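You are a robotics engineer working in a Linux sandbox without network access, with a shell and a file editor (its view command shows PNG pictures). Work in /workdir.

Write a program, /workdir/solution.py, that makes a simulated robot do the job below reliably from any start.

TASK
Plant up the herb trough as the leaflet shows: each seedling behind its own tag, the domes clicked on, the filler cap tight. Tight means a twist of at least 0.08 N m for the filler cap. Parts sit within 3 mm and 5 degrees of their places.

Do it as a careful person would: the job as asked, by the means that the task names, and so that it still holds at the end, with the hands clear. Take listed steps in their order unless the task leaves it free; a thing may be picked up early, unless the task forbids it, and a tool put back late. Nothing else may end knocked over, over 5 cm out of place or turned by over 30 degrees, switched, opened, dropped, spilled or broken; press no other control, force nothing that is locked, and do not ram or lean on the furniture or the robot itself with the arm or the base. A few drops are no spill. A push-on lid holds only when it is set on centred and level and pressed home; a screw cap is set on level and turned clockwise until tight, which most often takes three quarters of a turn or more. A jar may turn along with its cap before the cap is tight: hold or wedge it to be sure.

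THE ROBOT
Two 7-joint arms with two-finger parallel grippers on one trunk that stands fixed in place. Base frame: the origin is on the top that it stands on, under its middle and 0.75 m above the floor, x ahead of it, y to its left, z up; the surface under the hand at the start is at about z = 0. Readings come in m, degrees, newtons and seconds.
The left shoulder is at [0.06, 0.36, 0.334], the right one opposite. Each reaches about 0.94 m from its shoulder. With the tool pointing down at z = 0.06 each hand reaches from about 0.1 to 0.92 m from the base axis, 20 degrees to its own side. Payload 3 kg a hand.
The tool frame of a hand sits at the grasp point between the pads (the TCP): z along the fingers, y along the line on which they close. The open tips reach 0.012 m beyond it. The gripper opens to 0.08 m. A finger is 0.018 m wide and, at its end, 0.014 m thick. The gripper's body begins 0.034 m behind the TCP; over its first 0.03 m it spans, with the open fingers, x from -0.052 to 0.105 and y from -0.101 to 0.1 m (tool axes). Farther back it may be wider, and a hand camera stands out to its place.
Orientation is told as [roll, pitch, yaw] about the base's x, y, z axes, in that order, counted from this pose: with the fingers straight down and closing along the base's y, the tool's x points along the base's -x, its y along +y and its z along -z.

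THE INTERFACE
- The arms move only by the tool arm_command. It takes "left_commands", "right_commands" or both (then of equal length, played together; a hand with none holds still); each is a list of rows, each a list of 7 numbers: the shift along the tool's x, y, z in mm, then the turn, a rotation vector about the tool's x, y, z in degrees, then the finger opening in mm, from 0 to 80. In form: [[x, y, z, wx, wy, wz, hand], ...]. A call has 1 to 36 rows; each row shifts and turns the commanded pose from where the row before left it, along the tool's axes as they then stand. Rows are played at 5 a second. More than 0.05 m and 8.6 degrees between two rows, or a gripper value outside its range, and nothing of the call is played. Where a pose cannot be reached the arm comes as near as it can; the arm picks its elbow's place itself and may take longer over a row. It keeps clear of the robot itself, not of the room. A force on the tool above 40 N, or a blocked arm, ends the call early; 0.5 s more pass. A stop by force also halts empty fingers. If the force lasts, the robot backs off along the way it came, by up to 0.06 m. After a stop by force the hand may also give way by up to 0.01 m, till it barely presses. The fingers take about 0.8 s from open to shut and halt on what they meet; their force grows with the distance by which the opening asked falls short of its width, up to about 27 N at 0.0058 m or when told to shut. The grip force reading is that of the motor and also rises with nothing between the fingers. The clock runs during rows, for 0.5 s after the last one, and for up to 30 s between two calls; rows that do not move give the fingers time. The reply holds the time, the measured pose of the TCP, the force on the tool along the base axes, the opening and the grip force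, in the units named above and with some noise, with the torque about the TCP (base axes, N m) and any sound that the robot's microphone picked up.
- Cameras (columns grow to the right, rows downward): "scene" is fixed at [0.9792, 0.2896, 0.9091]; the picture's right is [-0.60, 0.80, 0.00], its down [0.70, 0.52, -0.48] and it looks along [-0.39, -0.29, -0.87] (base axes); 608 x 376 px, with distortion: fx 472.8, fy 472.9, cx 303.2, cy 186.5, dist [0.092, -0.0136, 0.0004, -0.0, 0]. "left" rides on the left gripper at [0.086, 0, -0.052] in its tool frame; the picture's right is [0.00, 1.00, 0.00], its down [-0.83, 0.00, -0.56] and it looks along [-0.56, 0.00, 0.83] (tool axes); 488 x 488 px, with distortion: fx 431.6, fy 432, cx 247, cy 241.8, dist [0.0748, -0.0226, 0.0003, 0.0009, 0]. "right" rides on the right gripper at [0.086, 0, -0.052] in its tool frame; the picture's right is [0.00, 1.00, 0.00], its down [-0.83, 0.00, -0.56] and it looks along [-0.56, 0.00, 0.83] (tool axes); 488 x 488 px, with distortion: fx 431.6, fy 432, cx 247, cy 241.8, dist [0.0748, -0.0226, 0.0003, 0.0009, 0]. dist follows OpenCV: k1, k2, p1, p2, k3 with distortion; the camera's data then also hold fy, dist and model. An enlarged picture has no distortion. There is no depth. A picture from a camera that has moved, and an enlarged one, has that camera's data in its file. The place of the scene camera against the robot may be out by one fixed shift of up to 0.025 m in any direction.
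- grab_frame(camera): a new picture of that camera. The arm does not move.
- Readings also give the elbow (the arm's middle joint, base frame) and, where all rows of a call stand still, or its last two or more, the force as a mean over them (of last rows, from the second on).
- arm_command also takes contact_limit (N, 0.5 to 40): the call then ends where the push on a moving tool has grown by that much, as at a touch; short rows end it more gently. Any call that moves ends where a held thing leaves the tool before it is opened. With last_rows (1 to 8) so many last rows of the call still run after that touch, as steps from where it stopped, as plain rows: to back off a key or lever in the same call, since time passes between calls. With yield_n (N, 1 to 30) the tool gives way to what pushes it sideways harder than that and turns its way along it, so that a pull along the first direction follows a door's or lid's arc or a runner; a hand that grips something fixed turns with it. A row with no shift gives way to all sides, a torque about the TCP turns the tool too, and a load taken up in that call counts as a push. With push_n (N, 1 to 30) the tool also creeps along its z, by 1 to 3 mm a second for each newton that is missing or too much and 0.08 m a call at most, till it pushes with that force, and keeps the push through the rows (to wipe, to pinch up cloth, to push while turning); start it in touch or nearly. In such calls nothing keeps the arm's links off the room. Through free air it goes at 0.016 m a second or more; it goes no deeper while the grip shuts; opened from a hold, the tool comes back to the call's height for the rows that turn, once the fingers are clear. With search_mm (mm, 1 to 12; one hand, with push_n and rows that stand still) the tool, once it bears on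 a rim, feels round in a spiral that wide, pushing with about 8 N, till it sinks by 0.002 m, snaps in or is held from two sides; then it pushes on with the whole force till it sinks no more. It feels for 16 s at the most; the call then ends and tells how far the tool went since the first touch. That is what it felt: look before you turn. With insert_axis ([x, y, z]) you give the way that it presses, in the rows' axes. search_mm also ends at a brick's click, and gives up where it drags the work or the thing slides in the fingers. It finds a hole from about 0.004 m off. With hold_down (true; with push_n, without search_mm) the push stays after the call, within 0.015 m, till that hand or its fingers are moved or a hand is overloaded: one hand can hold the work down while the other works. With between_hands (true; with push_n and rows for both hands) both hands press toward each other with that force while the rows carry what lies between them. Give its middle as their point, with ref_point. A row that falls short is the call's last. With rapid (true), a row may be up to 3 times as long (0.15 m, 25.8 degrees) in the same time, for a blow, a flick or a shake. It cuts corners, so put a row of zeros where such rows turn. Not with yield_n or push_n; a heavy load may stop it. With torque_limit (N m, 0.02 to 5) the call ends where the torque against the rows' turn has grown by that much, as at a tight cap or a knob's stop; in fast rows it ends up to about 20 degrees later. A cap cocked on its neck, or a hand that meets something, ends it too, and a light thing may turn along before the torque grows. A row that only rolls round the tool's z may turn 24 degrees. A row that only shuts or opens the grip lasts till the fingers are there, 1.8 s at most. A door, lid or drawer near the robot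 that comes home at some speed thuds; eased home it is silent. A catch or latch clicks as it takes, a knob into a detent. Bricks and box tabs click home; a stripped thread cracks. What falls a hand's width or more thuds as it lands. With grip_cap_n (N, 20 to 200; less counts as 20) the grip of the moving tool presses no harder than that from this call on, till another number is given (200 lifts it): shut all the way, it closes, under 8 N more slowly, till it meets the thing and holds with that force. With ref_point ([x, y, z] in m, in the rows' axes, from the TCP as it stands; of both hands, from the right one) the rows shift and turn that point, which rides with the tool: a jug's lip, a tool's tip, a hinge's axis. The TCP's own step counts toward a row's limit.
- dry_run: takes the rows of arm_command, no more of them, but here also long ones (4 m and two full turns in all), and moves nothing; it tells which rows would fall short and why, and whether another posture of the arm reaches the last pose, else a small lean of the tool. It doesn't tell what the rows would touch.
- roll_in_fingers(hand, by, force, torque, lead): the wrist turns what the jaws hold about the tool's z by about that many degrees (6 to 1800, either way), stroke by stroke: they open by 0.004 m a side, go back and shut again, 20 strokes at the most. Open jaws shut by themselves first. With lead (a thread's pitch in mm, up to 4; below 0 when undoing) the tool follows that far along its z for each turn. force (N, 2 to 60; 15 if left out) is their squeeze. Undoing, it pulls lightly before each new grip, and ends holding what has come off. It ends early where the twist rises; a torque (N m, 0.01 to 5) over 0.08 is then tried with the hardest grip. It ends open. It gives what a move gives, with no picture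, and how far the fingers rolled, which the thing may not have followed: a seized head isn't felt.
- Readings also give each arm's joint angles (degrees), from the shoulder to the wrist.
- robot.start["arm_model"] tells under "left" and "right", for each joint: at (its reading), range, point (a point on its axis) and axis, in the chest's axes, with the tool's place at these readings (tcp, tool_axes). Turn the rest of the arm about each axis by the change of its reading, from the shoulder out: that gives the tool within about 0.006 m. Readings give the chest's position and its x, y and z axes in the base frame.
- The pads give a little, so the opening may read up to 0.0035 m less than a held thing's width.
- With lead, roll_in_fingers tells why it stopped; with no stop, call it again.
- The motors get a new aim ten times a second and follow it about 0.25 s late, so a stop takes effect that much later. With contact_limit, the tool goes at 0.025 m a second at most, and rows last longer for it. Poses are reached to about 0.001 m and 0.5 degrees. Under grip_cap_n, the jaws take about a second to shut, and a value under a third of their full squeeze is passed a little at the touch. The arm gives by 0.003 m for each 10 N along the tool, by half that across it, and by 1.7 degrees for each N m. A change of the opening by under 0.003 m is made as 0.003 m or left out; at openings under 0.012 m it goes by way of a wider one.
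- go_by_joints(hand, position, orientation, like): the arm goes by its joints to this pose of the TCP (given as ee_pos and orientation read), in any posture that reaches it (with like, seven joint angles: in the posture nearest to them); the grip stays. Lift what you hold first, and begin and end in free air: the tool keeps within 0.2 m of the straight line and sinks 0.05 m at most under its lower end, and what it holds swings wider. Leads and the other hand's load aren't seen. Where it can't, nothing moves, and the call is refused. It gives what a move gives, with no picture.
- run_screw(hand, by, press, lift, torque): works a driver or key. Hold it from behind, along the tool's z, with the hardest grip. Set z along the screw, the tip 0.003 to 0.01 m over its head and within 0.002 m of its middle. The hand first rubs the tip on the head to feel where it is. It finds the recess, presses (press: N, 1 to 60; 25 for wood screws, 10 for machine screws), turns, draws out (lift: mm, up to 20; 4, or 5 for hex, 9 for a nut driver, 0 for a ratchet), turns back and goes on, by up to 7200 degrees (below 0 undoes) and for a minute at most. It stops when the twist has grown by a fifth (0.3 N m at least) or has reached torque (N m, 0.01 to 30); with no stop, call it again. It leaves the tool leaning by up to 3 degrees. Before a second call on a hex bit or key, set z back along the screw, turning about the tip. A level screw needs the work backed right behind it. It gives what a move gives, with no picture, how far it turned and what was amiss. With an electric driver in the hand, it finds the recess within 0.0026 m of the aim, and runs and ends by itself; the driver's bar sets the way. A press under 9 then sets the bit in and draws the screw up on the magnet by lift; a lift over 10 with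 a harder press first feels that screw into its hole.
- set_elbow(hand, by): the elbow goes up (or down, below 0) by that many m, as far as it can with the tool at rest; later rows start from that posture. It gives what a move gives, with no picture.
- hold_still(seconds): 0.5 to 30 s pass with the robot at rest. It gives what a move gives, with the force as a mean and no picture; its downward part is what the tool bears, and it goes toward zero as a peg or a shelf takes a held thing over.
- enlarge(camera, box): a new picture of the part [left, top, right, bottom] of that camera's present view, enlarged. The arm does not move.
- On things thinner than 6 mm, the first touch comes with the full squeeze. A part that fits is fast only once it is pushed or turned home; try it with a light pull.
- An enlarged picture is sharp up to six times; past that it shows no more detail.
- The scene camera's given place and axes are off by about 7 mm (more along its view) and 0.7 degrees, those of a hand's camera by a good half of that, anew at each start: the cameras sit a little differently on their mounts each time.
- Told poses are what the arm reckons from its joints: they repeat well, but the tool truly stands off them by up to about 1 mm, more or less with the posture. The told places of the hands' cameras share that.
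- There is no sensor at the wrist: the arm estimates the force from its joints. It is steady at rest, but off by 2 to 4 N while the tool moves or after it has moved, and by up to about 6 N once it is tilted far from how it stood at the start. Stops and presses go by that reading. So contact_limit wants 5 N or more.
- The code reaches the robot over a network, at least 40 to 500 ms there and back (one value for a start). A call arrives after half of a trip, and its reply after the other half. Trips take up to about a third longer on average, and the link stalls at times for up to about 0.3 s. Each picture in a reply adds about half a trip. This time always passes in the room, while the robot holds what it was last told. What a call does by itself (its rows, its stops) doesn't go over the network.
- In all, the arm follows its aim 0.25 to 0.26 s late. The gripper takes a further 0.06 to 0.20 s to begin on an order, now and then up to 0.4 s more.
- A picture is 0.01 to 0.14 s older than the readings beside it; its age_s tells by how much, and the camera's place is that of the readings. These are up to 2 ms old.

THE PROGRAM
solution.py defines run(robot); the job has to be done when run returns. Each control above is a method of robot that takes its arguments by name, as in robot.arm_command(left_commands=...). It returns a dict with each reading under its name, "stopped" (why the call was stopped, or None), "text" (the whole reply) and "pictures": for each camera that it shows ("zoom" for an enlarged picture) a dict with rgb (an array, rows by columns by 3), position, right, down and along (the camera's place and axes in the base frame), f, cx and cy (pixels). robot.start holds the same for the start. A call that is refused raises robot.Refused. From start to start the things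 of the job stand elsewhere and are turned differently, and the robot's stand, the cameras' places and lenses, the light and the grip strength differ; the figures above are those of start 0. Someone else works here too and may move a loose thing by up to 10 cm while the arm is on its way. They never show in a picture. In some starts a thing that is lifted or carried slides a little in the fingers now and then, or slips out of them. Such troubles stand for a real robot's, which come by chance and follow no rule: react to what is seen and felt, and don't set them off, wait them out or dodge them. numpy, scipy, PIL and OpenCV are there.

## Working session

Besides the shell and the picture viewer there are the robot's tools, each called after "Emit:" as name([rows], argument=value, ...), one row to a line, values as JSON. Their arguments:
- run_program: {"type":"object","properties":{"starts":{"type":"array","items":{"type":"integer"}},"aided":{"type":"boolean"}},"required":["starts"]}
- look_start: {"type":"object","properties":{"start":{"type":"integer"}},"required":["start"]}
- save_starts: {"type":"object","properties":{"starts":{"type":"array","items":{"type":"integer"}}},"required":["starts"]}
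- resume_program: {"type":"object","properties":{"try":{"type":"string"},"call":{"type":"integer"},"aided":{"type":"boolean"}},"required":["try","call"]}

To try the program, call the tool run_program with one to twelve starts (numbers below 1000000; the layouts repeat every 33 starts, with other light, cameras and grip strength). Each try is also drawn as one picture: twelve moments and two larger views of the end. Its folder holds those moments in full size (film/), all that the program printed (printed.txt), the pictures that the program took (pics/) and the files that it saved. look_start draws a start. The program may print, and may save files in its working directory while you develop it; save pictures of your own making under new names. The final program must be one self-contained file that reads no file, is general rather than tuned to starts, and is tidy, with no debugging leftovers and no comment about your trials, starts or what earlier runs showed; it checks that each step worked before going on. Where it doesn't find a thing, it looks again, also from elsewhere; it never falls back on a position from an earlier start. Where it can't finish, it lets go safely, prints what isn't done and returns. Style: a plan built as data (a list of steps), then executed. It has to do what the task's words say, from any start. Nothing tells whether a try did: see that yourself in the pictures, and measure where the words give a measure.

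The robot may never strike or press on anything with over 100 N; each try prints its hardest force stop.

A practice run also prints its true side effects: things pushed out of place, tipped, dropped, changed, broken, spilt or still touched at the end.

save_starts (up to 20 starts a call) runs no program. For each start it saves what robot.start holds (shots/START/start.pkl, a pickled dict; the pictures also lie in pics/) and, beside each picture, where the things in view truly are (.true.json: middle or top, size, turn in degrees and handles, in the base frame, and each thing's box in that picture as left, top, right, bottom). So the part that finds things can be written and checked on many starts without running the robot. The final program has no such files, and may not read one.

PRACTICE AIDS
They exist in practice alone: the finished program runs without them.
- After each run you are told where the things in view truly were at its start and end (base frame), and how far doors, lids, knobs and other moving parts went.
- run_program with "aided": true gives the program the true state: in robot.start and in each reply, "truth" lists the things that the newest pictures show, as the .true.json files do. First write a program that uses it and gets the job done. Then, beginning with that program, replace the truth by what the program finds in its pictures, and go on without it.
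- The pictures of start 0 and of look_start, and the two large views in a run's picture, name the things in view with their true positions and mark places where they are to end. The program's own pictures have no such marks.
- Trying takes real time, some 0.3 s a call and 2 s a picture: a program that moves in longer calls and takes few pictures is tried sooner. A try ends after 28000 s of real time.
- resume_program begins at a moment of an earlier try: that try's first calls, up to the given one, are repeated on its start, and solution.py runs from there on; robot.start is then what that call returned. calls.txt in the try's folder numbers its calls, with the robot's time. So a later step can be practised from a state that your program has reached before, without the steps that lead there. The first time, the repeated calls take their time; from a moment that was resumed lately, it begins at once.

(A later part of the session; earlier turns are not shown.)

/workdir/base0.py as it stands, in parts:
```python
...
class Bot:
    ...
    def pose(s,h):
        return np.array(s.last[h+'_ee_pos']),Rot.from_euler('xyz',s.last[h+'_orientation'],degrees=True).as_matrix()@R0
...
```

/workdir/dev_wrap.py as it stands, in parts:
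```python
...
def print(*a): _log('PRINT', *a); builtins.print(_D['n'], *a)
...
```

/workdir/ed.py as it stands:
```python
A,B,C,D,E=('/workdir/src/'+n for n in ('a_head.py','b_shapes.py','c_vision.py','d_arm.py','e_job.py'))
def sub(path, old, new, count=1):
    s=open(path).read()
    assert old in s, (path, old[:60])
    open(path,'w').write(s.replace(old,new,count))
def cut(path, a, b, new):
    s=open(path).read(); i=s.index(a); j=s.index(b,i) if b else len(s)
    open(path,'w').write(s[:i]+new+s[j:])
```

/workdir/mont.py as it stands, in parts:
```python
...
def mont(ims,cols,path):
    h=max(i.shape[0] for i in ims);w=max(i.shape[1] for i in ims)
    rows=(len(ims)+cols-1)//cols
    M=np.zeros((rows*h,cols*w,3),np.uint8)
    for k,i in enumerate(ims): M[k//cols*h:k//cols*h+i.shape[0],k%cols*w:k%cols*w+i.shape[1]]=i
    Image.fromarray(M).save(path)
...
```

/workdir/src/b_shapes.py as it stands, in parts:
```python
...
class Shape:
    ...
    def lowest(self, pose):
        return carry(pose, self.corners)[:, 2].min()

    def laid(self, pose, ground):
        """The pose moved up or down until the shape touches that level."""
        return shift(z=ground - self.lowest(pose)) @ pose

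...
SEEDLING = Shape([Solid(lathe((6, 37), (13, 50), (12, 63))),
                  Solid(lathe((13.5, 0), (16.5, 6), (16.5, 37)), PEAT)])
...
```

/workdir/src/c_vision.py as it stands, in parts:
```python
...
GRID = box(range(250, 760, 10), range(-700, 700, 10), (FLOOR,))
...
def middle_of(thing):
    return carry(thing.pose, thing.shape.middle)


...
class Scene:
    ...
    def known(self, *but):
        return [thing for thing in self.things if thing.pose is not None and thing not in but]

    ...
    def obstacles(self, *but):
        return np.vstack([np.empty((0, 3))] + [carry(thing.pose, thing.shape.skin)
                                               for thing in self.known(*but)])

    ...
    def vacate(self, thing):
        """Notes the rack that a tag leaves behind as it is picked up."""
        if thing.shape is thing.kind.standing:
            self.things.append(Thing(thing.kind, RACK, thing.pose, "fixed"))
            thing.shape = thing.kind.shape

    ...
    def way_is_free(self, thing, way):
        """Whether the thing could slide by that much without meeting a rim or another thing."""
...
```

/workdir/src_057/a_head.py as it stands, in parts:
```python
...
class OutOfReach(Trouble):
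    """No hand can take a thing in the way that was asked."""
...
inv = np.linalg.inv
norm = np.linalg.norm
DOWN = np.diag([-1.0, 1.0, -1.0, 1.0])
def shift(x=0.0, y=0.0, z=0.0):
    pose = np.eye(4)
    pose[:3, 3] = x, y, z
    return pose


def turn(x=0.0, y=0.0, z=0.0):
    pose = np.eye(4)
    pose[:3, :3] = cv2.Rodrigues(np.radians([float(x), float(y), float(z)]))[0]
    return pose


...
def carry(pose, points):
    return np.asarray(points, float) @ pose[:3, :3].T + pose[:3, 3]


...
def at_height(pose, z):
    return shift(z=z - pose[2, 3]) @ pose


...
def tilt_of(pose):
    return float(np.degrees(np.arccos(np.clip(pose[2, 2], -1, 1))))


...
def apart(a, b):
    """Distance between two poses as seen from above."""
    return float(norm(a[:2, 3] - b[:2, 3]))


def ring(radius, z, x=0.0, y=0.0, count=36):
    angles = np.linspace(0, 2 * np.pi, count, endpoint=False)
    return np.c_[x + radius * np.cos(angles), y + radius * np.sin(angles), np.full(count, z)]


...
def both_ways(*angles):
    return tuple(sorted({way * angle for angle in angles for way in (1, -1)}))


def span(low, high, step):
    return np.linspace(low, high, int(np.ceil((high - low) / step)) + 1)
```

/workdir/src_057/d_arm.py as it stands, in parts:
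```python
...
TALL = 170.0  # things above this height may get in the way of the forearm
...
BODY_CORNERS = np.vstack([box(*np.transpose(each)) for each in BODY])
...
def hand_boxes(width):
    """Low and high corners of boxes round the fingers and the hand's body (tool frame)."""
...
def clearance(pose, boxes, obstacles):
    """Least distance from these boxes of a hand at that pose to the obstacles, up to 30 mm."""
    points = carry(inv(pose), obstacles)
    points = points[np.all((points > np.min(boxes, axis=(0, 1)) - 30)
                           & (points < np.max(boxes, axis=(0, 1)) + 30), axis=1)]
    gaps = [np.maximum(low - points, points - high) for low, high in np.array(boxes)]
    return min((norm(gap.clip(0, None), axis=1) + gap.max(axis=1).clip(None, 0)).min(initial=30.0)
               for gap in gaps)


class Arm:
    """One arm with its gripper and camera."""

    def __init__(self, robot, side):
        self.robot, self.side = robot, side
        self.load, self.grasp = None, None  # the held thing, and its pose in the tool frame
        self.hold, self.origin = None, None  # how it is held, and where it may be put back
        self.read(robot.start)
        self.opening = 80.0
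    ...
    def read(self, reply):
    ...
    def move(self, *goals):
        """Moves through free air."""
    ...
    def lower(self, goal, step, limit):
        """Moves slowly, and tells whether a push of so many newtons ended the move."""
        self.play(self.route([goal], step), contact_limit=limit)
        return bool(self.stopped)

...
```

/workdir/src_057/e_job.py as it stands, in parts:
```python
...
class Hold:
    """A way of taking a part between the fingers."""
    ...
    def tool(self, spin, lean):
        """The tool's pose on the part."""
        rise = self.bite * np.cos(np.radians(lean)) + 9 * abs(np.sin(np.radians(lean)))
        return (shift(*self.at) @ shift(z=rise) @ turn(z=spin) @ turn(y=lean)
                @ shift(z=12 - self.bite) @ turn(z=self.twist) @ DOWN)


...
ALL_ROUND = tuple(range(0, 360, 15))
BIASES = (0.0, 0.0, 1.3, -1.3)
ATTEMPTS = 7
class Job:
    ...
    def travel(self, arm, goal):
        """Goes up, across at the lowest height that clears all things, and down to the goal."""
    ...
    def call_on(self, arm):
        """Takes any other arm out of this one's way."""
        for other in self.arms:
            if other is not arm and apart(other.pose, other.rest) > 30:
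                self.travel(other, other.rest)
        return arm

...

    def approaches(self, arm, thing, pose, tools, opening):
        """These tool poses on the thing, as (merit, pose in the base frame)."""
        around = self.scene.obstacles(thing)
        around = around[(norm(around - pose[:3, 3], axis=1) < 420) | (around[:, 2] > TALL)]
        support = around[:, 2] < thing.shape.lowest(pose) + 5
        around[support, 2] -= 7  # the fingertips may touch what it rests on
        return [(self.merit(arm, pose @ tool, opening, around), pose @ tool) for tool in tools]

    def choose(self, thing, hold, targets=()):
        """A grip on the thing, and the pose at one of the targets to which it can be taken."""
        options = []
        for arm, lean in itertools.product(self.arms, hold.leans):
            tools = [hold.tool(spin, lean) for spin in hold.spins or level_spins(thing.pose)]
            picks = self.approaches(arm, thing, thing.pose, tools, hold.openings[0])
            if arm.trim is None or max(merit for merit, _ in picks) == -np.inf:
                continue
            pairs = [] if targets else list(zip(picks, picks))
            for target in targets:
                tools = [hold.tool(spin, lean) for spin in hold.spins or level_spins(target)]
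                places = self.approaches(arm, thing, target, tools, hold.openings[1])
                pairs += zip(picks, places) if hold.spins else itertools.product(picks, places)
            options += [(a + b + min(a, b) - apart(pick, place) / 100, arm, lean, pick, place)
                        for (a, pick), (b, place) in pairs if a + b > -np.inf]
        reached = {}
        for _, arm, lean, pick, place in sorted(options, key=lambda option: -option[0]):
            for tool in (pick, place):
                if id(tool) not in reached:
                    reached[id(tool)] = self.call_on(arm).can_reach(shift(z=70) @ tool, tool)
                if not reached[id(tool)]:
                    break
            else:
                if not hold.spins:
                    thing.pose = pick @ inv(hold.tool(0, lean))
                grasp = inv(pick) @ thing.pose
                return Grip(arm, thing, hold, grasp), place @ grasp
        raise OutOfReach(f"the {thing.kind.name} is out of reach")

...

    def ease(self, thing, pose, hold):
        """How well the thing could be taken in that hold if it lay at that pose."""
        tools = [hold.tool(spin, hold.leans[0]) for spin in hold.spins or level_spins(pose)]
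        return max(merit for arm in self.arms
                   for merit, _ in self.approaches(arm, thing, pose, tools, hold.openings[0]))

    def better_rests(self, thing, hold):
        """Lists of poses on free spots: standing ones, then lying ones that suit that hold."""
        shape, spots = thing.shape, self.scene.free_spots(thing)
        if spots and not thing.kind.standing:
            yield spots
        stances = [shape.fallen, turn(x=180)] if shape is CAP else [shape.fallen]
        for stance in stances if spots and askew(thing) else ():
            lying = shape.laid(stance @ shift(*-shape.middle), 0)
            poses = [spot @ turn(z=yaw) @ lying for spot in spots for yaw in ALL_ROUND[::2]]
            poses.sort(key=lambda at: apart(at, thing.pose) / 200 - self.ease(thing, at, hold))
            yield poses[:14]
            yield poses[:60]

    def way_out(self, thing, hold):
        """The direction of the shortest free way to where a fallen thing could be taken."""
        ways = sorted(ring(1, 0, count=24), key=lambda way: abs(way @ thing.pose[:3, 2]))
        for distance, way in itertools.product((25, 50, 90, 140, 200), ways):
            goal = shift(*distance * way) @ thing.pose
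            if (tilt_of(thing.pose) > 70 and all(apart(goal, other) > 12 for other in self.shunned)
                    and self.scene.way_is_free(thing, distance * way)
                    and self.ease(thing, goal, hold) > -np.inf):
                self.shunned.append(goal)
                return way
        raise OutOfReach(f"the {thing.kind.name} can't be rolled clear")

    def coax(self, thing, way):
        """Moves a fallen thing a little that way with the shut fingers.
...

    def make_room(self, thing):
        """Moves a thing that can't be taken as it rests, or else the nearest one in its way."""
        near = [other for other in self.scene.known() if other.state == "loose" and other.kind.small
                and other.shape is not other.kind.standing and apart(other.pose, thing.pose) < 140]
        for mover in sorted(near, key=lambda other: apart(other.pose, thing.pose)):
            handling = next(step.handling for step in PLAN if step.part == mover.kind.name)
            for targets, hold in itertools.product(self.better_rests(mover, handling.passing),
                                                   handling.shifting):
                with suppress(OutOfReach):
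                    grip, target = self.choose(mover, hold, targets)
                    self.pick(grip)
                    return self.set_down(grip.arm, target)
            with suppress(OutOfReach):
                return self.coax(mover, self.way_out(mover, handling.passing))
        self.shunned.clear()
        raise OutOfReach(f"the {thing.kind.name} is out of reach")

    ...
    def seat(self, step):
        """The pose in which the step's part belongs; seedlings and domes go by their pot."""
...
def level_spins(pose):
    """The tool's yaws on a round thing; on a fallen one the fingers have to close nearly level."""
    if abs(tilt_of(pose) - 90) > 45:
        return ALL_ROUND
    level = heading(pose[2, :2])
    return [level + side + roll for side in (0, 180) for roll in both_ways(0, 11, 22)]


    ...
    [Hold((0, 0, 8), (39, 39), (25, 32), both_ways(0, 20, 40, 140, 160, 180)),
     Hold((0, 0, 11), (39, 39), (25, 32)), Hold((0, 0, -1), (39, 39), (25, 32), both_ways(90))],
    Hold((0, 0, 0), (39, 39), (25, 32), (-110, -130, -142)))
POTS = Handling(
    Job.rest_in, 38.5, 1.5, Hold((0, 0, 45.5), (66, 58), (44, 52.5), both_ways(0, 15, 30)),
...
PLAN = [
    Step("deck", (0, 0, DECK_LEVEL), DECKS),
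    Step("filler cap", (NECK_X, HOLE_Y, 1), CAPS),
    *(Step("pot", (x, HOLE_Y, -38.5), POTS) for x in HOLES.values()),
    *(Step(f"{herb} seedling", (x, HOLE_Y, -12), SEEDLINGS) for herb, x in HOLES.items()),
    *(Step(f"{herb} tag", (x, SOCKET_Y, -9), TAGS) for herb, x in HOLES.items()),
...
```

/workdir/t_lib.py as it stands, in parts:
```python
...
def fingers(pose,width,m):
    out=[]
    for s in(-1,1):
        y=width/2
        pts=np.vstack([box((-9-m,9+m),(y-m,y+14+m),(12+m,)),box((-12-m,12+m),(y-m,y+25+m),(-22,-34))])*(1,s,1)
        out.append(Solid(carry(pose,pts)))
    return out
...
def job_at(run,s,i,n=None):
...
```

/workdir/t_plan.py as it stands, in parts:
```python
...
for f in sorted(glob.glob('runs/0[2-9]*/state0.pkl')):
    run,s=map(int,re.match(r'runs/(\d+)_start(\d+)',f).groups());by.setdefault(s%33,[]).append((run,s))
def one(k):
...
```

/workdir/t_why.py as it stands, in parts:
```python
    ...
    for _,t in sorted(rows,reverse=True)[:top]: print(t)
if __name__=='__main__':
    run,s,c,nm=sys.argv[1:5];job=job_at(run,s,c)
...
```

```bash
cd /workdir && cat > t_mc.py <<'E'
"""t_mc.py step n : planner coverage for fallen things"""
from t_lib import *
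import re,sys,collections
from multiprocessing import Pool
by={}
for f in sorted(glob.glob('runs/05[36]*/state13.pkl')):
    run,s=map(int,re.match(r'runs/(\d+)_start(\d+)',f).groups());by[s%33]=(run,s)
KEYS=sorted(by)
def case(i,seed):
    rng=np.random.default_rng([i,seed]);run,s=by[KEYS[seed%len(KEYS)]]
    job=job_at(run,s,i);sc=job.scene;st=PLAN[i]
    for a in job.arms: a.trim=np.eye(4);a.hold=None;a.load=None
    th=min([t for t in sc.things if t.kind.name==st.part and t.state=='loose'],key=job.bother)
    a,b=th.pose[:2,3].copy(),job.seat(st)[:2,3];sc.vacate(th);sh=th.shape
    tree=KDTree(sc.obstacles(th))
    def free(p):
        pts=carry(p,sh.skin)
        if tree.query(pts)[0].min()<2.2: return False
        return not any(np.all(carry(inv(o.pose),pts[::20])@so.faces[:,:3].T+so.faces[:,3]<0,axis=1).any() for o in sc.known(th) for so in o.shape.solids)
    while True:
        p=a+(b-a)*rng.uniform(0,1);v=rng.normal(0,55,2)+40*(b-a)/norm(b-a)
        lying=sh.laid(turn(z=rng.uniform(0,360))@sh.fallen@shift(*-sh.middle),2)
        if not free(shift(*p)@lying): continue
        for k in span(0,1,2/norm(v)):
            if not free(shift(*(p+k*v))@lying): break
            th.pose=shift(*(p+k*v))@lying
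        if middle_of(th)[0]<700: return job,th,st
def pickable(job,th,pose,hold):
    tools=[hold.tool(sp,l) for l in hold.leans for sp in hold.spins or level_spins(pose)]
    return any(m>-np.inf for arm in job.arms for m,_ in job.approaches(arm,th,pose,tools,hold.openings[0]))
class Moved(Exception): pass
def stop(*a): raise Moved
def one(x):
    job,th,st=case(*x);h=st.handling;t0=time.time()
    r=''.join(c for c,hold in zip('FP0123456',[h.fitting,h.passing,*h.shifting]) if pickable(job,th,th.pose,hold))
    if not r:
        job.travel=stop;job.pick=stop;job.better_rests=lambda *a:[]
        near=job.scene.known
        job.scene.known=lambda *but:near(*but)
        try: job.make_room(th)
        except Moved: r='c'
        except OutOfReach: r='!'
    return x,r,middle_of(th).round(),time.time()-t0
if __name__=='__main__':
    cv2.setNumThreads(1)
    with Pool(2) as p:
        for i in sys.argv[2:]:
            res=p.map(one,[(int(i),k) for k in range(int(sys.argv[1]))],1)
            print(PLAN[int(i)].part,collections.Counter(r[1][0] for r in res),'max t %.0f'%max(r[3] for r in res))
            print('   ',[(r[0][1],r[2][:2].tolist()) for r in res if r[1]=='!'],flush=True)
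E
export OMP_NUM_THREADS=1 OPENBLAS_NUM_THREADS=1; time python t_mc.py 96 4 1 6 9 12
```

```text
pot Counter({'F': 47, 'P': 33, '0': 6, '!': 4, 'c': 4, '1': 1, '2': 1}) max t 6
    [(14, [441.0, -280.0]), (73, [521.0, -177.0]), (76, [384.0, -143.0]), (90, [235.0, -328.0])]
filler cap Counter({'!': 66, '2': 21, 'P': 5, 'c': 4}) max t 3
    [(0, [524.0, -240.0]), (1, [535.0, -168.0]), (2, [557.0, -192.0]), (5, [526.0, -252.0]), (7, [511.0, -153.0]), (8, [538.0, -208.0]), (9, [521.0, -179.0]), (10, [564.0, -247.0]), (11, [543.0, -296.0]), (12, [491.0, -207.0]), (13, [572.0, -479.0]), (14, [531.0, -272.0]), (15, [525.0, -315.0]), (16, [517.0, -196.0]), (17, [525.0, -272.0]), (19, [540.0, -307.0]), (24, [589.0, -236.0]), (25, [496.0, -167.0]), (27, [455.0, -203.0]), (28, [519.0, -202.0]), (29, [573.0, -255.0]), (30, [529.0, -293.0]), (31, [517.0, -149.0]), (33, [520.0, -178.0]), (36, [519.0, -212.0]), (37, [636.0, -446.0]), (39, [524.0, -309.0]), (40, [510.0, -196.0]), (43, [612.0, -368.0]), (44, [501.0, -178.0]), (45, [553.0, -202.0]), (47, [541.0, -174.0]), (51, [468.0, -200.0]), (52, [406.0, -208.0]), (53, [549.0, -295.0]), (54, [509.0, -231.0]), (55, [520.0, -153.0]), (56, [551.0, -194.0]), (57, [473.0, -182.0]), (59, [602.0, -262.0]), (60, [517.0, -211.0]), (62, [484.0, -275.0]), (63, [519.0, -264.0]), (64, [516.0, -197.0]), (65, [524.0, -185.0]), (66, [474.0, -302.0]), (69, [569.0, -199.0]), (71, [544.0, -177.0]), (72, [530.0, -229.0]), (73, [523.0, -169.0]), (74, [539.0, -153.0]), (75, [489.0, -289.0]), (76, [521.0, -195.0]), (79, [487.0, -154.0]), (80, [534.0, -192.0]), (81, [526.0, -179.0]), (83, [552.0, -284.0]), (84, [530.0, -240.0]), (85, [559.0, -387.0]), (86, [495.0, -277.0]), (87, [542.0, -317.0]), (88, [509.0, -196.0]), (89, [567.0, -230.0]), (91, [534.0, -324.0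]), (92, [559.0, -177.0]), (95, [545.0, -175.0])]
chive seedling Counter({'!': 46, '1': 24, '2': 12, 'P': 10, 'c': 4}) max t 7
    [(2, [452.0, 288.0]), (4, [516.0, 116.0]), (6, [550.0, 206.0]), (8, [552.0, 255.0]), (9, [512.0, 263.0]), (10, [517.0, 192.0]), (12, [471.0, 244.0]), (14, [544.0, 134.0]), (15, [539.0, 63.0]), (17, [565.0, 205.0]), (23, [527.0, 146.0]), (24, [547.0, 127.0]), (26, [478.0, 163.0]), (31, [467.0, 201.0]), (32, [561.0, 307.0]), (34, [536.0, 177.0]), (36, [548.0, 249.0]), (38, [536.0, 166.0]), (39, [508.0, 227.0]), (41, [573.0, 256.0]), (42, [534.0, 74.0]), (44, [482.0, 259.0]), (52, [504.0, 338.0]), (53, [542.0, 98.0]), (54, [552.0, 282.0]), (56, [547.0, 130.0]), (59, [622.0, 179.0]), (60, [496.0, 293.0]), (61, [564.0, 149.0]), (62, [601.0, 134.0]), (63, [597.0, 306.0]), (64, [524.0, 195.0]), (66, [533.0, 213.0]), (67, [539.0, 99.0]), (68, [527.0, 268.0]), (70, [472.0, 184.0]), (72, [535.0, 97.0]), (75, [515.0, 227.0]), (76, [518.0, 232.0]), (77, [529.0, 289.0]), (79, [482.0, 192.0]), (80, [541.0, 242.0]), (85, [604.0, 41.0]), (88, [532.0, 134.0]), (90, [582.0, 187.0]), (94, [486.0, 310.0])]
chive tag Counter({'!': 38, '0': 28, 'P': 16, '2': 9, 'c': 3, '1': 2}) max t 5
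    [(3, [544.0, 89.0]), (4, [488.0, 207.0]), (9, [573.0, 82.0]), (14, [590.0, 23.0]), (18, [593.0, 5.0]), (20, [592.0, 139.0]), (22, [544.0, 133.0]), (27, [541.0, 51.0]), (30, [585.0, -4.0]), (31, [550.0, 109.0]), (35, [594.0, 75.0]), (36, [564.0, 99.0]), (37, [608.0, -87.0]), (38, [586.0, -66.0]), (43, [594.0, -27.0]), (46, [536.0, 99.0]), (47, [606.0, 122.0]), (50, [575.0, 98.0]), (51, [512.0, 168.0]), (52, [546.0, 132.0]), (53, [627.0, 50.0]), (55, [556.0, 42.0]), (58, [626.0, 71.0]), (60, [519.0, 126.0]), (62, [586.0, -47.0]), (63, [610.0, -2.0]), (66, [585.0, -84.0]), (67, [597.0, -73.0]), (71, [559.0, 137.0]), (75, [530.0, 31.0]), (79, [557.0, 82.0]), (82, [528.0, 74.0]), (83, [599.0, 57.0]), (85, [586.0, -62.0]), (86, [595.0, -41.0]), (90, [582.0, 38.0]), (91, [591.0, -34.0]), (95, [628.0, 133.0])]
dome Counter({'P': 74, '0': 12, '!': 7, 'c': 2, '1': 1}) max t 5
    [(1, [464.0, 157.0]), (13, [400.0, -95.0]), (21, [522.0, 131.0]), (30, [495.0, 96.0]), (67, [515.0, 13.0]), (86, [389.0, 40.0]), (94, [453.0, 180.0])]
real	5m13.750s
user	10m16.637s
sys	0m1.847s
```

```bash
cd /workdir && python - <<'P'
from ed import *
cut(E,'    def ease(self, thing, pose, hold):','    def better_rests','''    def ease(self, thing, pose, hold):
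        """How well the thing could be taken from above in that hold if it lay at that pose."""
        tools = sorted((hold.tool(spin, lean) for lean in hold.leans
                        for spin in hold.spins or level_spins(pose)),
                       key=lambda tool: tilt_of(pose @ tool @ DOWN))[:10]
        return max(merit for arm in self.arms
                   for merit, _ in self.approaches(arm, thing, pose, tools, hold.openings[0]))

''')
sub(E,'def way_out(self, thing, hold):','def way_out(self, thing, holds):')
sub(E,'and self.ease(thing, goal, hold) > -np.inf):','and any(self.ease(thing, goal, hold) > -np.inf for hold in holds)):')
sub(E,'self.way_out(mover, handling.passing))','self.way_out(mover, handling.shifting))')
s=open('t_mc.py').read()
i=s.index('def one(x)');j=s.index("if __name__")
s=s[:i]+'''def verdict(job,th,h):
    r=''.join(c for c,hold in zip('FP0123456',[h.fitting,h.passing,*h.shifting]) if pickable(job,th,th.pose,hold))
    if r: return r
    job.travel=stop;job.shunned=[]
    try: way=job.way_out(th,h.shifting)
    except OutOfReach: return '!'
    try: job.coax(th,way)
    except Moved: return 'c'
    except OutOfReach: return '?'
def one(x):
    job,th,st=case(*x);h=st.handling;t0=time.time()
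    r=verdict(job,th,h)
    if r in '!?':
        near=[o for o in job.scene.known(th) if o.state=='loose' and o.kind.small and o.shape is not o.kind.standing and apart(o.pose,th.pose)<140]
        for o in near: o.pose=None
        if near:
            r=verdict(job,th,h);r=r if r in '!?' else 'n'
    return x,r,middle_of(th).round(),time.time()-t0
'''+s[j:].replace("[(r[0][1],r[2][:2].tolist()) for r in res if r[1]=='!']","' '.join(f'{r[0][1]}{r[1]}' for r in res if r[1] in '!?')")
s=s.replace("shift(*-sh.middle),2)","shift(*-sh.middle),4)")
open('t_mc.py','w').write(s)
P
export OMP_NUM_THREADS=1 OPENBLAS_NUM_THREADS=1; time python t_mc.py 96 4 1 6 9 12
```

```text
pot Counter({'F': 49, 'P': 32, 'c': 6, '0': 3, '!': 2, '1': 2, '2': 1, '?': 1}) max t 18
    14! 73! 90?
filler cap Counter({'!': 41, '2': 24, 'n': 15, 'c': 9, 'P': 7}) max t 4
    0! 1! 5! 7! 8! 9! 10! 12! 14! 25! 27! 28! 29! 31! 33! 36! 40! 44! 45! 47! 54! 55! 56! 60! 62! 63! 64! 65! 69! 71! 72! 73! 74! 79! 80! 81! 85! 86! 88! 92! 95!
chive seedling Counter({'n': 34, '1': 25, '2': 12, 'P': 11, 'c': 8, '!': 6}) max t 8
    4! 15! 23! 26! 42! 56!
chive tag Counter({'?': 37, '0': 22, 'P': 17, '!': 10, '2': 7, 'n': 3}) max t 13
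    0? 2? 3? 9? 16! 17! 18? 20! 22? 24! 25? 26? 27? 30? 31? 35? 36! 37? 38? 44! 45? 46? 47? 48? 50? 52! 53? 55? 58? 60? 61? 62? 63? 65! 66? 67? 71? 75? 79? 80! 82! 83? 85? 86? 90? 91? 95?
dome Counter({'P': 74, '0': 12, '!': 5, '?': 2, '1': 1, 'c': 1, 'n': 1}) max t 6
    1! 13? 21! 30! 67! 86? 94!
real	6m54.492s
user	13m33.446s
sys	0m3.105s
```

```bash
cd /workdir && cat > t_mv.py <<'E'
"""t_mv.py step seeds.. : top views of MC cases"""
from t_mc import *
ims=[]
for k in sys.argv[2:]:
    job,th,st=case(int(sys.argv[1]),int(k));sc=job.scene;c=middle_of(th)[:2];Z=0.8
    im=np.zeros((300,300,3),np.uint8)
    def px(p): return (np.c_[p[:,1]-c[1],p[:,0]-c[0]]*Z+150).round().astype(np.int32)
    for p,b in zip(px(GRID),sc.bareness): cv2.rectangle(im,tuple(map(int,p-4)),tuple(map(int,p+4)),(150,120,80) if b>=28 else (110,90,60) if b>=9 else (40,40,40),-1)
    for o in sc.known():
        for so in o.shape.solids: cv2.fillConvexPoly(im,cv2.convexHull(px(carry(o.pose,so.points))),(255,0,0) if o is th else (0,160,200) if o.state=='loose' else (200,200,200))
    cv2.putText(im,k,(3,14),0,.5,(255,255,0),1);im[:2]=im[:,:2]=255;ims.append(im)
mont(ims,6,'v/a.png')
E
python t_mv.py 9 0 2 3 9 18 20 22 25 26 27 30 31 16 17 24 44 52 65
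cat > t_w2.py <<'E'
from t_mc import *
for k in (0,2,3,9,18):
    job,th,st=case(9,k);sc=job.scene
    way=job.way_out(th,st.handling.shifting);around=sc.obstacles(th)
    points=carry(th.pose,th.shape.skin);top = points[points[:, 2] > points[:, 2].max() - 1].mean(axis=0)
    print(k,way,top)
    for step in (-8,45):
        print([round(clearance(shift(*top + step * way) @ shift(z=12) @ turn(z=spin) @ DOWN,hand_boxes(0),around)) for spin in ALL_ROUND])
E
python t_w2.py
```

```text
0 [ 0.97 -0.26  0.  ] [604.2   67.27   6.5 ]
[-13, -14, -14, -14, -22, -14, -13, -14, -23, -23, -23, -18, -13, -13, -15, -15, -15, -13, -13, -14, -23, -23, -23, -18]
[-14, -14, -13, -11, -6, -12, -18, -23, -13, -13, -13, -11, -8, -5, -4, -5, -6, -12, -18, -23, -13, -13, -13, -11]
2 [0.87 0.5  0.  ] [554.13  88.95   6.5 ]
[-13, -15, -23, -21, -15, -23, -22, -23, -23, -23, -21, -18, -12, -12, -12, -12, -15, -23, -22, -23, -23, -23, -21, -18]
[-9, -8, -5, -4, -11, -12, -12, -12, -12, -18, -12, -1, 3, 3, 2, 3, -11, -12, -12, -12, -12, -18, -12, -4]
3 [ 0.97 -0.26  0.  ] [548.83 102.11   6.5 ]
[-2, -14, -14, -8, -5, -5, -8, -15, -22, -13, -13, -13, -2, -2, -2, -2, -2, -2, -8, -15, -22, -13, -13, -13]
[-4, -4, -4, -4, 5, 1, -13, -13, -13, -8, 7, 15, 18, 18, 15, 22, 19, 1, -13, -13, -13, -8, 7, 4]
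9 [1. 0. 0.] [577.15  90.24   6.5 ]
[-13, -13, -18, -23, -13, -12, -23, -23, -22, -23, -19, -18, -12, -12, -12, -12, -12, -12, -23, -23, -22, -23, -19, -18]
[-4, -4, -4, -4, -10, -12, -12, -12, -14, -13, -8, 6, 11, 10, 9, 6, -10, -12, -12, -12, -14, -13, -8, -4]
18 [ 0.87 -0.5   0.  ] [579.34   3.78   6.5 ]
[-14, -13, -23, -22, -15, -23, -22, -21, -23, -23, -19, -15, -13, -13, -13, -13, -13, -23, -22, -21, -23, -23, -19, -15]
[-11, -12, -7, -13, -13, -13, -17, -19, -13, -13, -13, -1, 3, 3, -4, -13, -13, -13, -17, -19, -13, -13, -13, -3]
```

View /workdir/v/a.png

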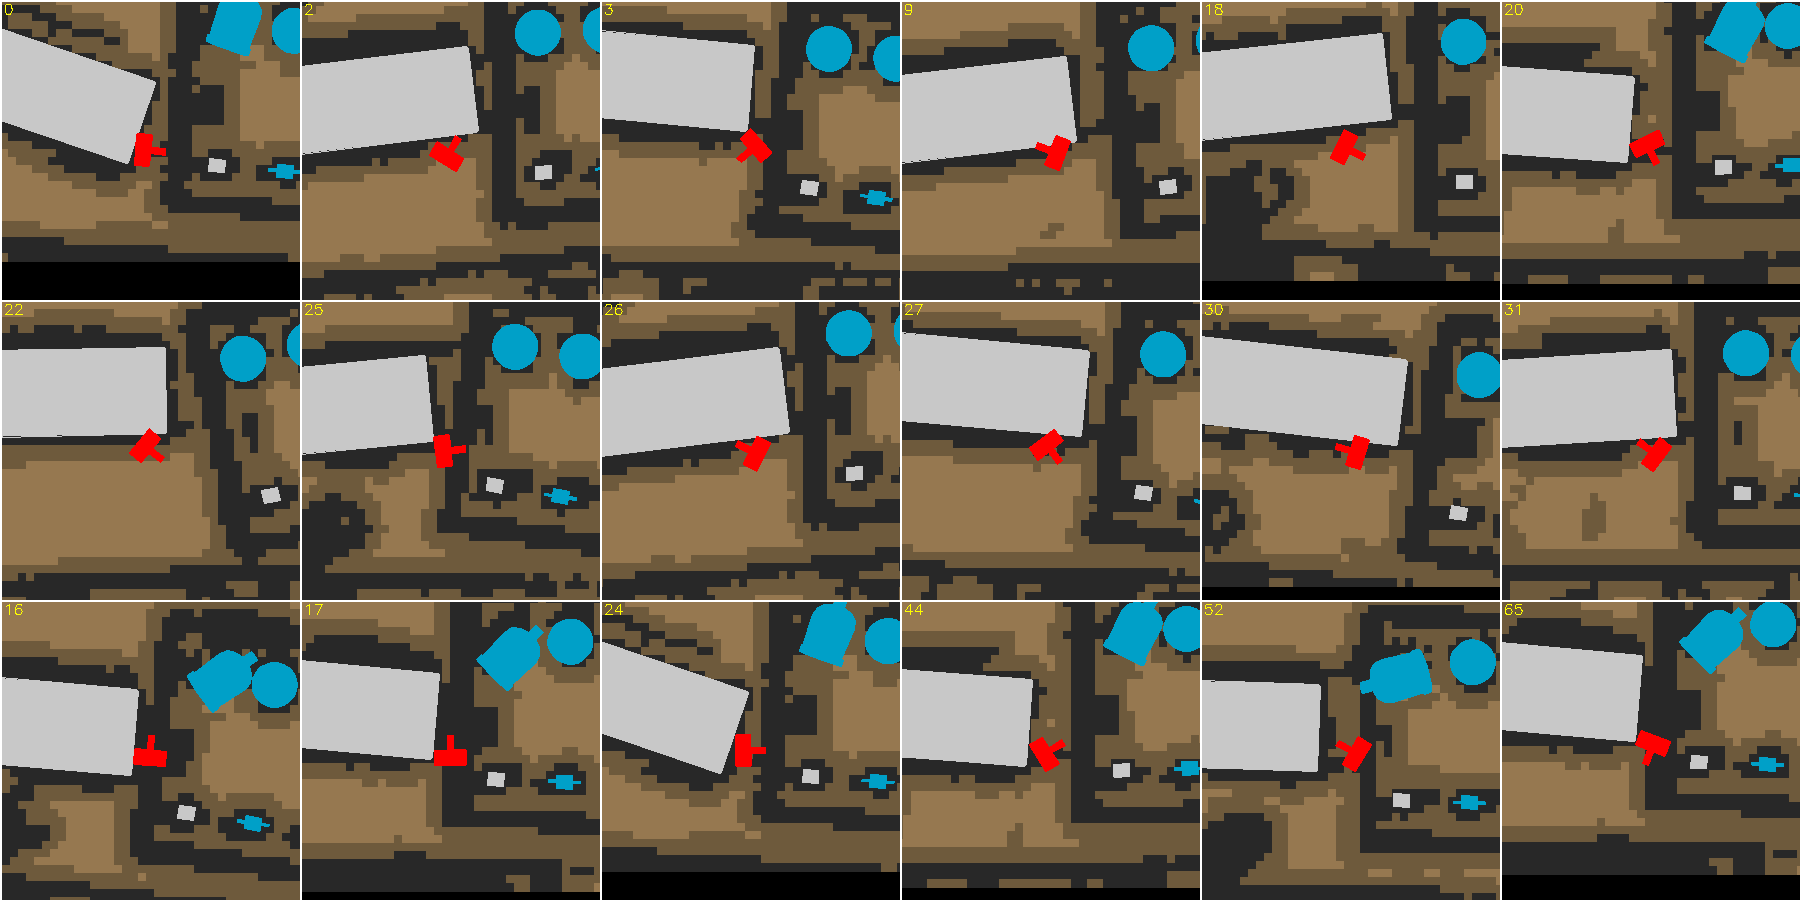

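```bash
cd /workdir && python - <<'P'
from ed import *
cut(E,'    def way_out(self, thing, holds):','    def make_room','''    def ways_out(self, thing, holds):
        """Directions of free ways to where a fallen thing could be taken, the shortest first."""
        ways = sorted(ring(1, 0, count=24), key=lambda way: abs(way @ thing.pose[:3, 2]))
        for distance, way in itertools.product((25, 50, 90, 140, 200), ways):
            goal = shift(*distance * way) @ thing.pose
            if (tilt_of(thing.pose) > 70 and all(apart(goal, other) > 12 for other in self.shunned)
                    and self.scene.way_is_free(thing, distance * way)
                    and any(self.ease(thing, goal, hold) > -np.inf for hold in holds)):
                self.shunned.append(goal)
                yield way

    def coax(self, thing, way):
        """Moves a fallen thing a little that way with the shut fingers.

        They push it from behind where they have room, and else roll or drag it by its top.
        """
        def worth(option):
            arm, sunk, *tools = option
            return min(self.merit(arm, tool, 0, around) for tool in tools) + sunk

        points, around = carry(thing.pose, thing.shape.skin), self.scene.obstacles(thing)
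        top = points[points[:, 2] > points[:, 2].max() - 1].mean(axis=0)
        behind = ((points - top) @ way).min() - 18
        options = [(arm, sunk, *(shift(*top + step * way) @ shift(z=-sunk) @ POKE.tool(spin, lean)
                                 for step in steps))
                   for sunk, steps in ((14, (behind, behind + 60)), (0, (-6, 45)))
                   for arm in self.arms for spin in POKE.spins for lean in POKE.leans]
        arm, sunk, start, end = best = max(options, key=worth)
        if worth(best) == -np.inf:
            raise OutOfReach(f"the {thing.kind.name} is out of reach")
        arm.opening = 0.0
        self.travel(self.call_on(arm), shift(z=15 + sunk) @ start)
        arm.lower(shift(z=0 if sunk else -2.5 if thing.shape is SEEDLING else -12) @ start, 1.0, 5)
        arm.lower(at_height(end, arm.pose[2, 3] - 0.6), 2.5, 9)
        arm.move(shift(z=60) @ arm.pose)
        thing.pose = shift(*(20 + 2 * sunk) * way) @ thing.pose

''')
sub(E,'''            with suppress(OutOfReach):
                return self.coax(mover, self.way_out(mover, handling.shifting))
''','''            for way in self.ways_out(mover, handling.shifting):
                with suppress(OutOfReach):
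                    return self.coax(mover, way)
''')
sub(E,'''BIASES =''','''POKE = Hold((0, 0, 0), (0, 0), (0, 0), (0, -15, 15, 35), ALL_ROUND, bite=0)  # with shut fingers
BIASES =''')
sub(E,'''     Hold((0, 0, 11), (39, 39), (25, 32)), Hold((0, 0, -1), (39, 39), (25, 32), both_ways(90))],''',
'''     Hold((0, 0, 11), (39, 39), (25, 32)),
     Hold((0, 0, -1), (39, 39), (25, 32), both_ways(55, 72, 90, 108, 125), bite=4),
     Hold((0, 0, -1), (24, 24), (12, 19), both_ways(90), bite=-4, twist=90)],''')
s=open('t_mc.py').read()
i=s.index("    try: way=job.way_out");j=s.index("def one(x)")
s=s[:i]+'''    r='!'
    for way in job.ways_out(th,h.shifting):
        try: job.coax(th,way)
        except Moved: return 'c'
        except OutOfReach: r='?'
    return r
'''+s[j:]
open('t_mc.py','w').write(s)
P
python - <<'P'
from t_lib import *
for l in (-35,-15,15,35): print(l,carry(POKE.tool(0,l),BODY_CORNERS)[:,2].min())
P
```

```text
-35 -15.252888547952928
-15 22.932024894406382
15 38.87726972528371
35 19.24242280009748
```

```bash
cd /workdir && sed -i 's/both_ways(90), bite=-4, twist=90/both_ways(90), bite=-6, twist=90/' src/e_job.py && export OMP_NUM_THREADS=1 OPENBLAS_NUM_THREADS=1; time timeout 570 python t_mc.py 64 9 1
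```

```text
real	9m30.009s
user	0m0.387s
sys	0m0.067s
```

```bash
cd /workdir && pkill -f t_mc.py; python - <<'P'
from ed import *
cut(E,'    def ways_out(self, thing, holds):','        arm.opening = 0.0\n','''    def ways_out(self, thing, holds):
        """Directions of free ways to where a fallen thing could be taken, the shortest first."""
        ways = sorted(ring(1, 0, count=24).tolist(), key=lambda way: abs(way @ thing.pose[:3, 2]))
        for distance, way in itertools.product((25, 50, 90, 140, 200), np.array(ways)):
            goal = shift(*distance * way) @ thing.pose
            if (way.tolist() in ways and all(apart(goal, other) > 12 for other in self.shunned)
                    and self.scene.way_is_free(thing, distance * way)
                    and any(self.ease(thing, goal, hold) > -np.inf for hold in holds)):
                self.shunned.append(goal)
                ways.remove(way.tolist())
                yield way

    def coax(self, thing, way):
        """Moves a fallen thing a little that way with the shut fingers.

        They push it from behind where they have room, and else roll or drag it by its top.
        """
        def worth(option):
            arm, sunk, start, end = option
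            merit = self.merit(arm, start, 0, around)
            return merit if merit == -np.inf else min(merit, self.merit(arm, end, 0, around)) + sunk

        points = carry(thing.pose, thing.shape.skin)
        top = points[points[:, 2] > points[:, 2].max() - 1].mean(axis=0)
        behind, around = ((points - top) @ way).min() - 18, self.around(thing, thing.pose)
        options = [(arm, sunk, *(shift(*top + step * way) @ shift(z=-sunk) @ POKE.tool(spin, lean)
                                 for step in steps))
                   for sunk, steps in ((14, (behind, behind + 60)), (0, (-6, 45)))
                   for arm in self.arms for spin in POKE.spins for lean in POKE.leans]
        arm, sunk, start, end = best = max(options, key=worth)
        if worth(best) == -np.inf:
            raise OutOfReach(f"the {thing.kind.name} is out of reach")
''')
cut(E,'    def approaches(self','    def choose','''    def around(self, thing, pose):
        """The obstacles that matter in handling the thing at that pose."""
        points = self.scene.obstacles(thing)
        points = points[(norm(points - pose[:3, 3], axis=1) < 420) | (points[:, 2] > TALL)]
        support = points[:, 2] < thing.shape.lowest(pose) + 5
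        points[support, 2] -= 7  # the fingertips may touch what it rests on
        return points

    def approaches(self, arm, thing, pose, tools, opening):
        """These tool poses on the thing, as (merit, pose in the base frame)."""
        around = self.around(thing, pose)
        return [(self.merit(arm, pose @ tool, opening, around), pose @ tool) for tool in tools]

''')
sub(E,'for way in self.ways_out(mover, handling.shifting):','for way in self.ways_out(mover, handling.shifting) if tilt_of(mover.pose) > 65 else ():')
P
cat > t_w2.py <<'E'
from t_mc import *
import cProfile
cProfile.run('for k in (0,2,3): print(one((9,k)))','/tmp/p')
import pstats;pstats.Stats('/tmp/p').sort_stats('cumtime').print_stats(16)
E
export OMP_NUM_THREADS=1 OPENBLAS_NUM_THREADS=1; timeout 500 python t_w2.py | cut -c1-150
```

```text
((9, 0), 'c', array([617.,  73.,   5.]), 5.327435731887817)
((9, 2), 'c', array([555., 103.,   5.]), 11.162086486816406)
((9, 3), 'c', array([544.,  89.,   5.]), 6.202532529830933)
Mon Jan  4 15:39:43 2027    /tmp/p

         2035284 function calls (2027385 primitive calls) in 23.041 seconds

   Ordered by: cumulative time
   List reduced from 299 to 16 due to restriction <16>

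   ncalls  tottime  percall  cumtime  percall filename:lineno(function)
        1    0.000    0.000   23.041   23.041 {built-in method builtins.exec}
        1    0.000    0.000   23.041   23.041 <string>:1(<module>)
        3    0.001    0.000   23.039    7.680 /workdir/t_mc.py:43(one)
        3    0.001    0.000   22.692    7.564 /workdir/t_mc.py:33(verdict)
     1956    0.053    0.000   22.062    0.011 <string>:472(merit)
5115/1147    0.030    0.000   21.110    0.018 {built-in method builtins.min}
     4960    0.090    0.000   21.105    0.004 <string>:484(<genexpr>)
     3968    4.265    0.001   20.848    0.005 <string>:32(clearance)
7023/3111    0.004    0.000   20.674    0.007 {built-in method builtins.max}
        3    0.002    0.001   14.130    4.710 <string>:664(coax)
     1155    0.003    0.000   13.992    0.012 <string>:669(worth)
    47616    0.169    0.000   13.724    0.000 <string>:38(<genexpr>)
   157622   13.649    0.000   13.649    0.000 {method 'reduce' of 'numpy.ufunc' objects}
    43651    0.023    0.000    8.603    0.000 {method 'max' of 'numpy.ndarray' objects}
     5502    0.003    0.000    8.436    0.002 {built-in method builtins.any}
```

```bash
cd /workdir && python - <<'P'
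from ed import *
cut(D,'    points = carry(inv(pose), obstacles)','class Arm:','''    boxes, points = np.array(boxes)[..., None], carry(inv(pose), obstacles).T.copy()
    near = (points > boxes.min(axis=(0, 1)) - 30) & (points < boxes.max(axis=(0, 1)) + 30)
    points = points.compress(near.all(axis=0), axis=1)
    gaps = (np.maximum(low - points, points - high) for low, high in boxes)
    return min((norm(gap.clip(0, None), axis=0) + gap.max(axis=0).clip(None, 0)).min(initial=30.0)
               for gap in gaps)


''')
P
export OMP_NUM_THREADS=1 OPENBLAS_NUM_THREADS=1; timeout 500 python t_w2.py | cut -c1-150 | head -22; nohup python t_mc.py 96 9 1 4 6 12 > v/mc.txt 2>&1 &
sleep 480; cat v/mc.txt
```

```text
((9, 0), 'c', array([617.,  73.,   5.]), 1.2442467212677002)
((9, 2), 'c', array([555., 103.,   5.]), 2.4895668029785156)
((9, 3), 'c', array([544.,  89.,   5.]), 1.7487382888793945)
Mon Jan  4 15:39:57 2027    /tmp/p

         2059092 function calls (2051193 primitive calls) in 5.819 seconds

   Ordered by: cumulative time
   List reduced from 302 to 16 due to restriction <16>

   ncalls  tottime  percall  cumtime  percall filename:lineno(function)
        1    0.000    0.000    5.819    5.819 {built-in method builtins.exec}
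        1    0.000    0.000    5.818    5.818 <string>:1(<module>)
        3    0.000    0.000    5.817    1.939 /workdir/t_mc.py:43(one)
        3    0.001    0.000    5.482    1.827 /workdir/t_mc.py:33(verdict)
     1956    0.046    0.000    4.895    0.003 <string>:472(merit)
7023/3111    0.003    0.000    4.748    0.002 {built-in method builtins.max}
5115/1147    0.016    0.000    4.087    0.004 {built-in method builtins.min}
     4960    0.008    0.000    4.084    0.001 <string>:484(<genexpr>)
     3968    0.145    0.000    3.965    0.001 <string>:32(clearance)
        3    0.001    0.000    3.124    1.041 <string>:664(coax)
     1155    0.002    0.000    2.999    0.003 <string>:669(worth)
chive tag Counter({'c': 31, '0': 22, 'P': 17, '!': 10, '2': 7, '?': 6, 'n': 3}) max t 12
    16! 17! 20! 22? 24! 27? 36! 44! 52! 58? 61? 63? 65! 80! 82! 83?
filler cap Counter({'2': 37, '3': 33, '!': 13, 'P': 7, 'c': 4, 'n': 2}) max t 3
    5! 25! 33! 36! 45! 54! 56! 60! 64! 72! 88! 92! 95!
pot Counter({'F': 49, 'P': 32, 'c': 7, '0': 3, '!': 2, '1': 2, '2': 1}) max t 5
    14! 73!
chive seedling Counter({'n': 32, '1': 25, '2': 12, 'P': 11, 'c': 10, '!': 6}) max t 3
    4! 15! 23! 26! 42! 56!
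dome Counter({'P': 74, '0': 12, '!': 5, 'c': 3, '1': 1, 'n': 1}) max t 3
    1! 21! 30! 67! 94!
```

```bash
cd /workdir && sed -i 's/^for k in sys.argv\[2:\]:/for k in sys.argv[1:]:/; s/case(int(sys.argv\[1\]),int(k))/case(*map(int,k.split(":")))/' t_mv.py && python t_mv.py 4:14 4:73 6:4 6:15 6:23 6:26 6:42 6:56 12:1 12:21 12:30 12:67 12:94 1:5 1:25 1:33 1:36 1:45
```

```text
(no output)
```

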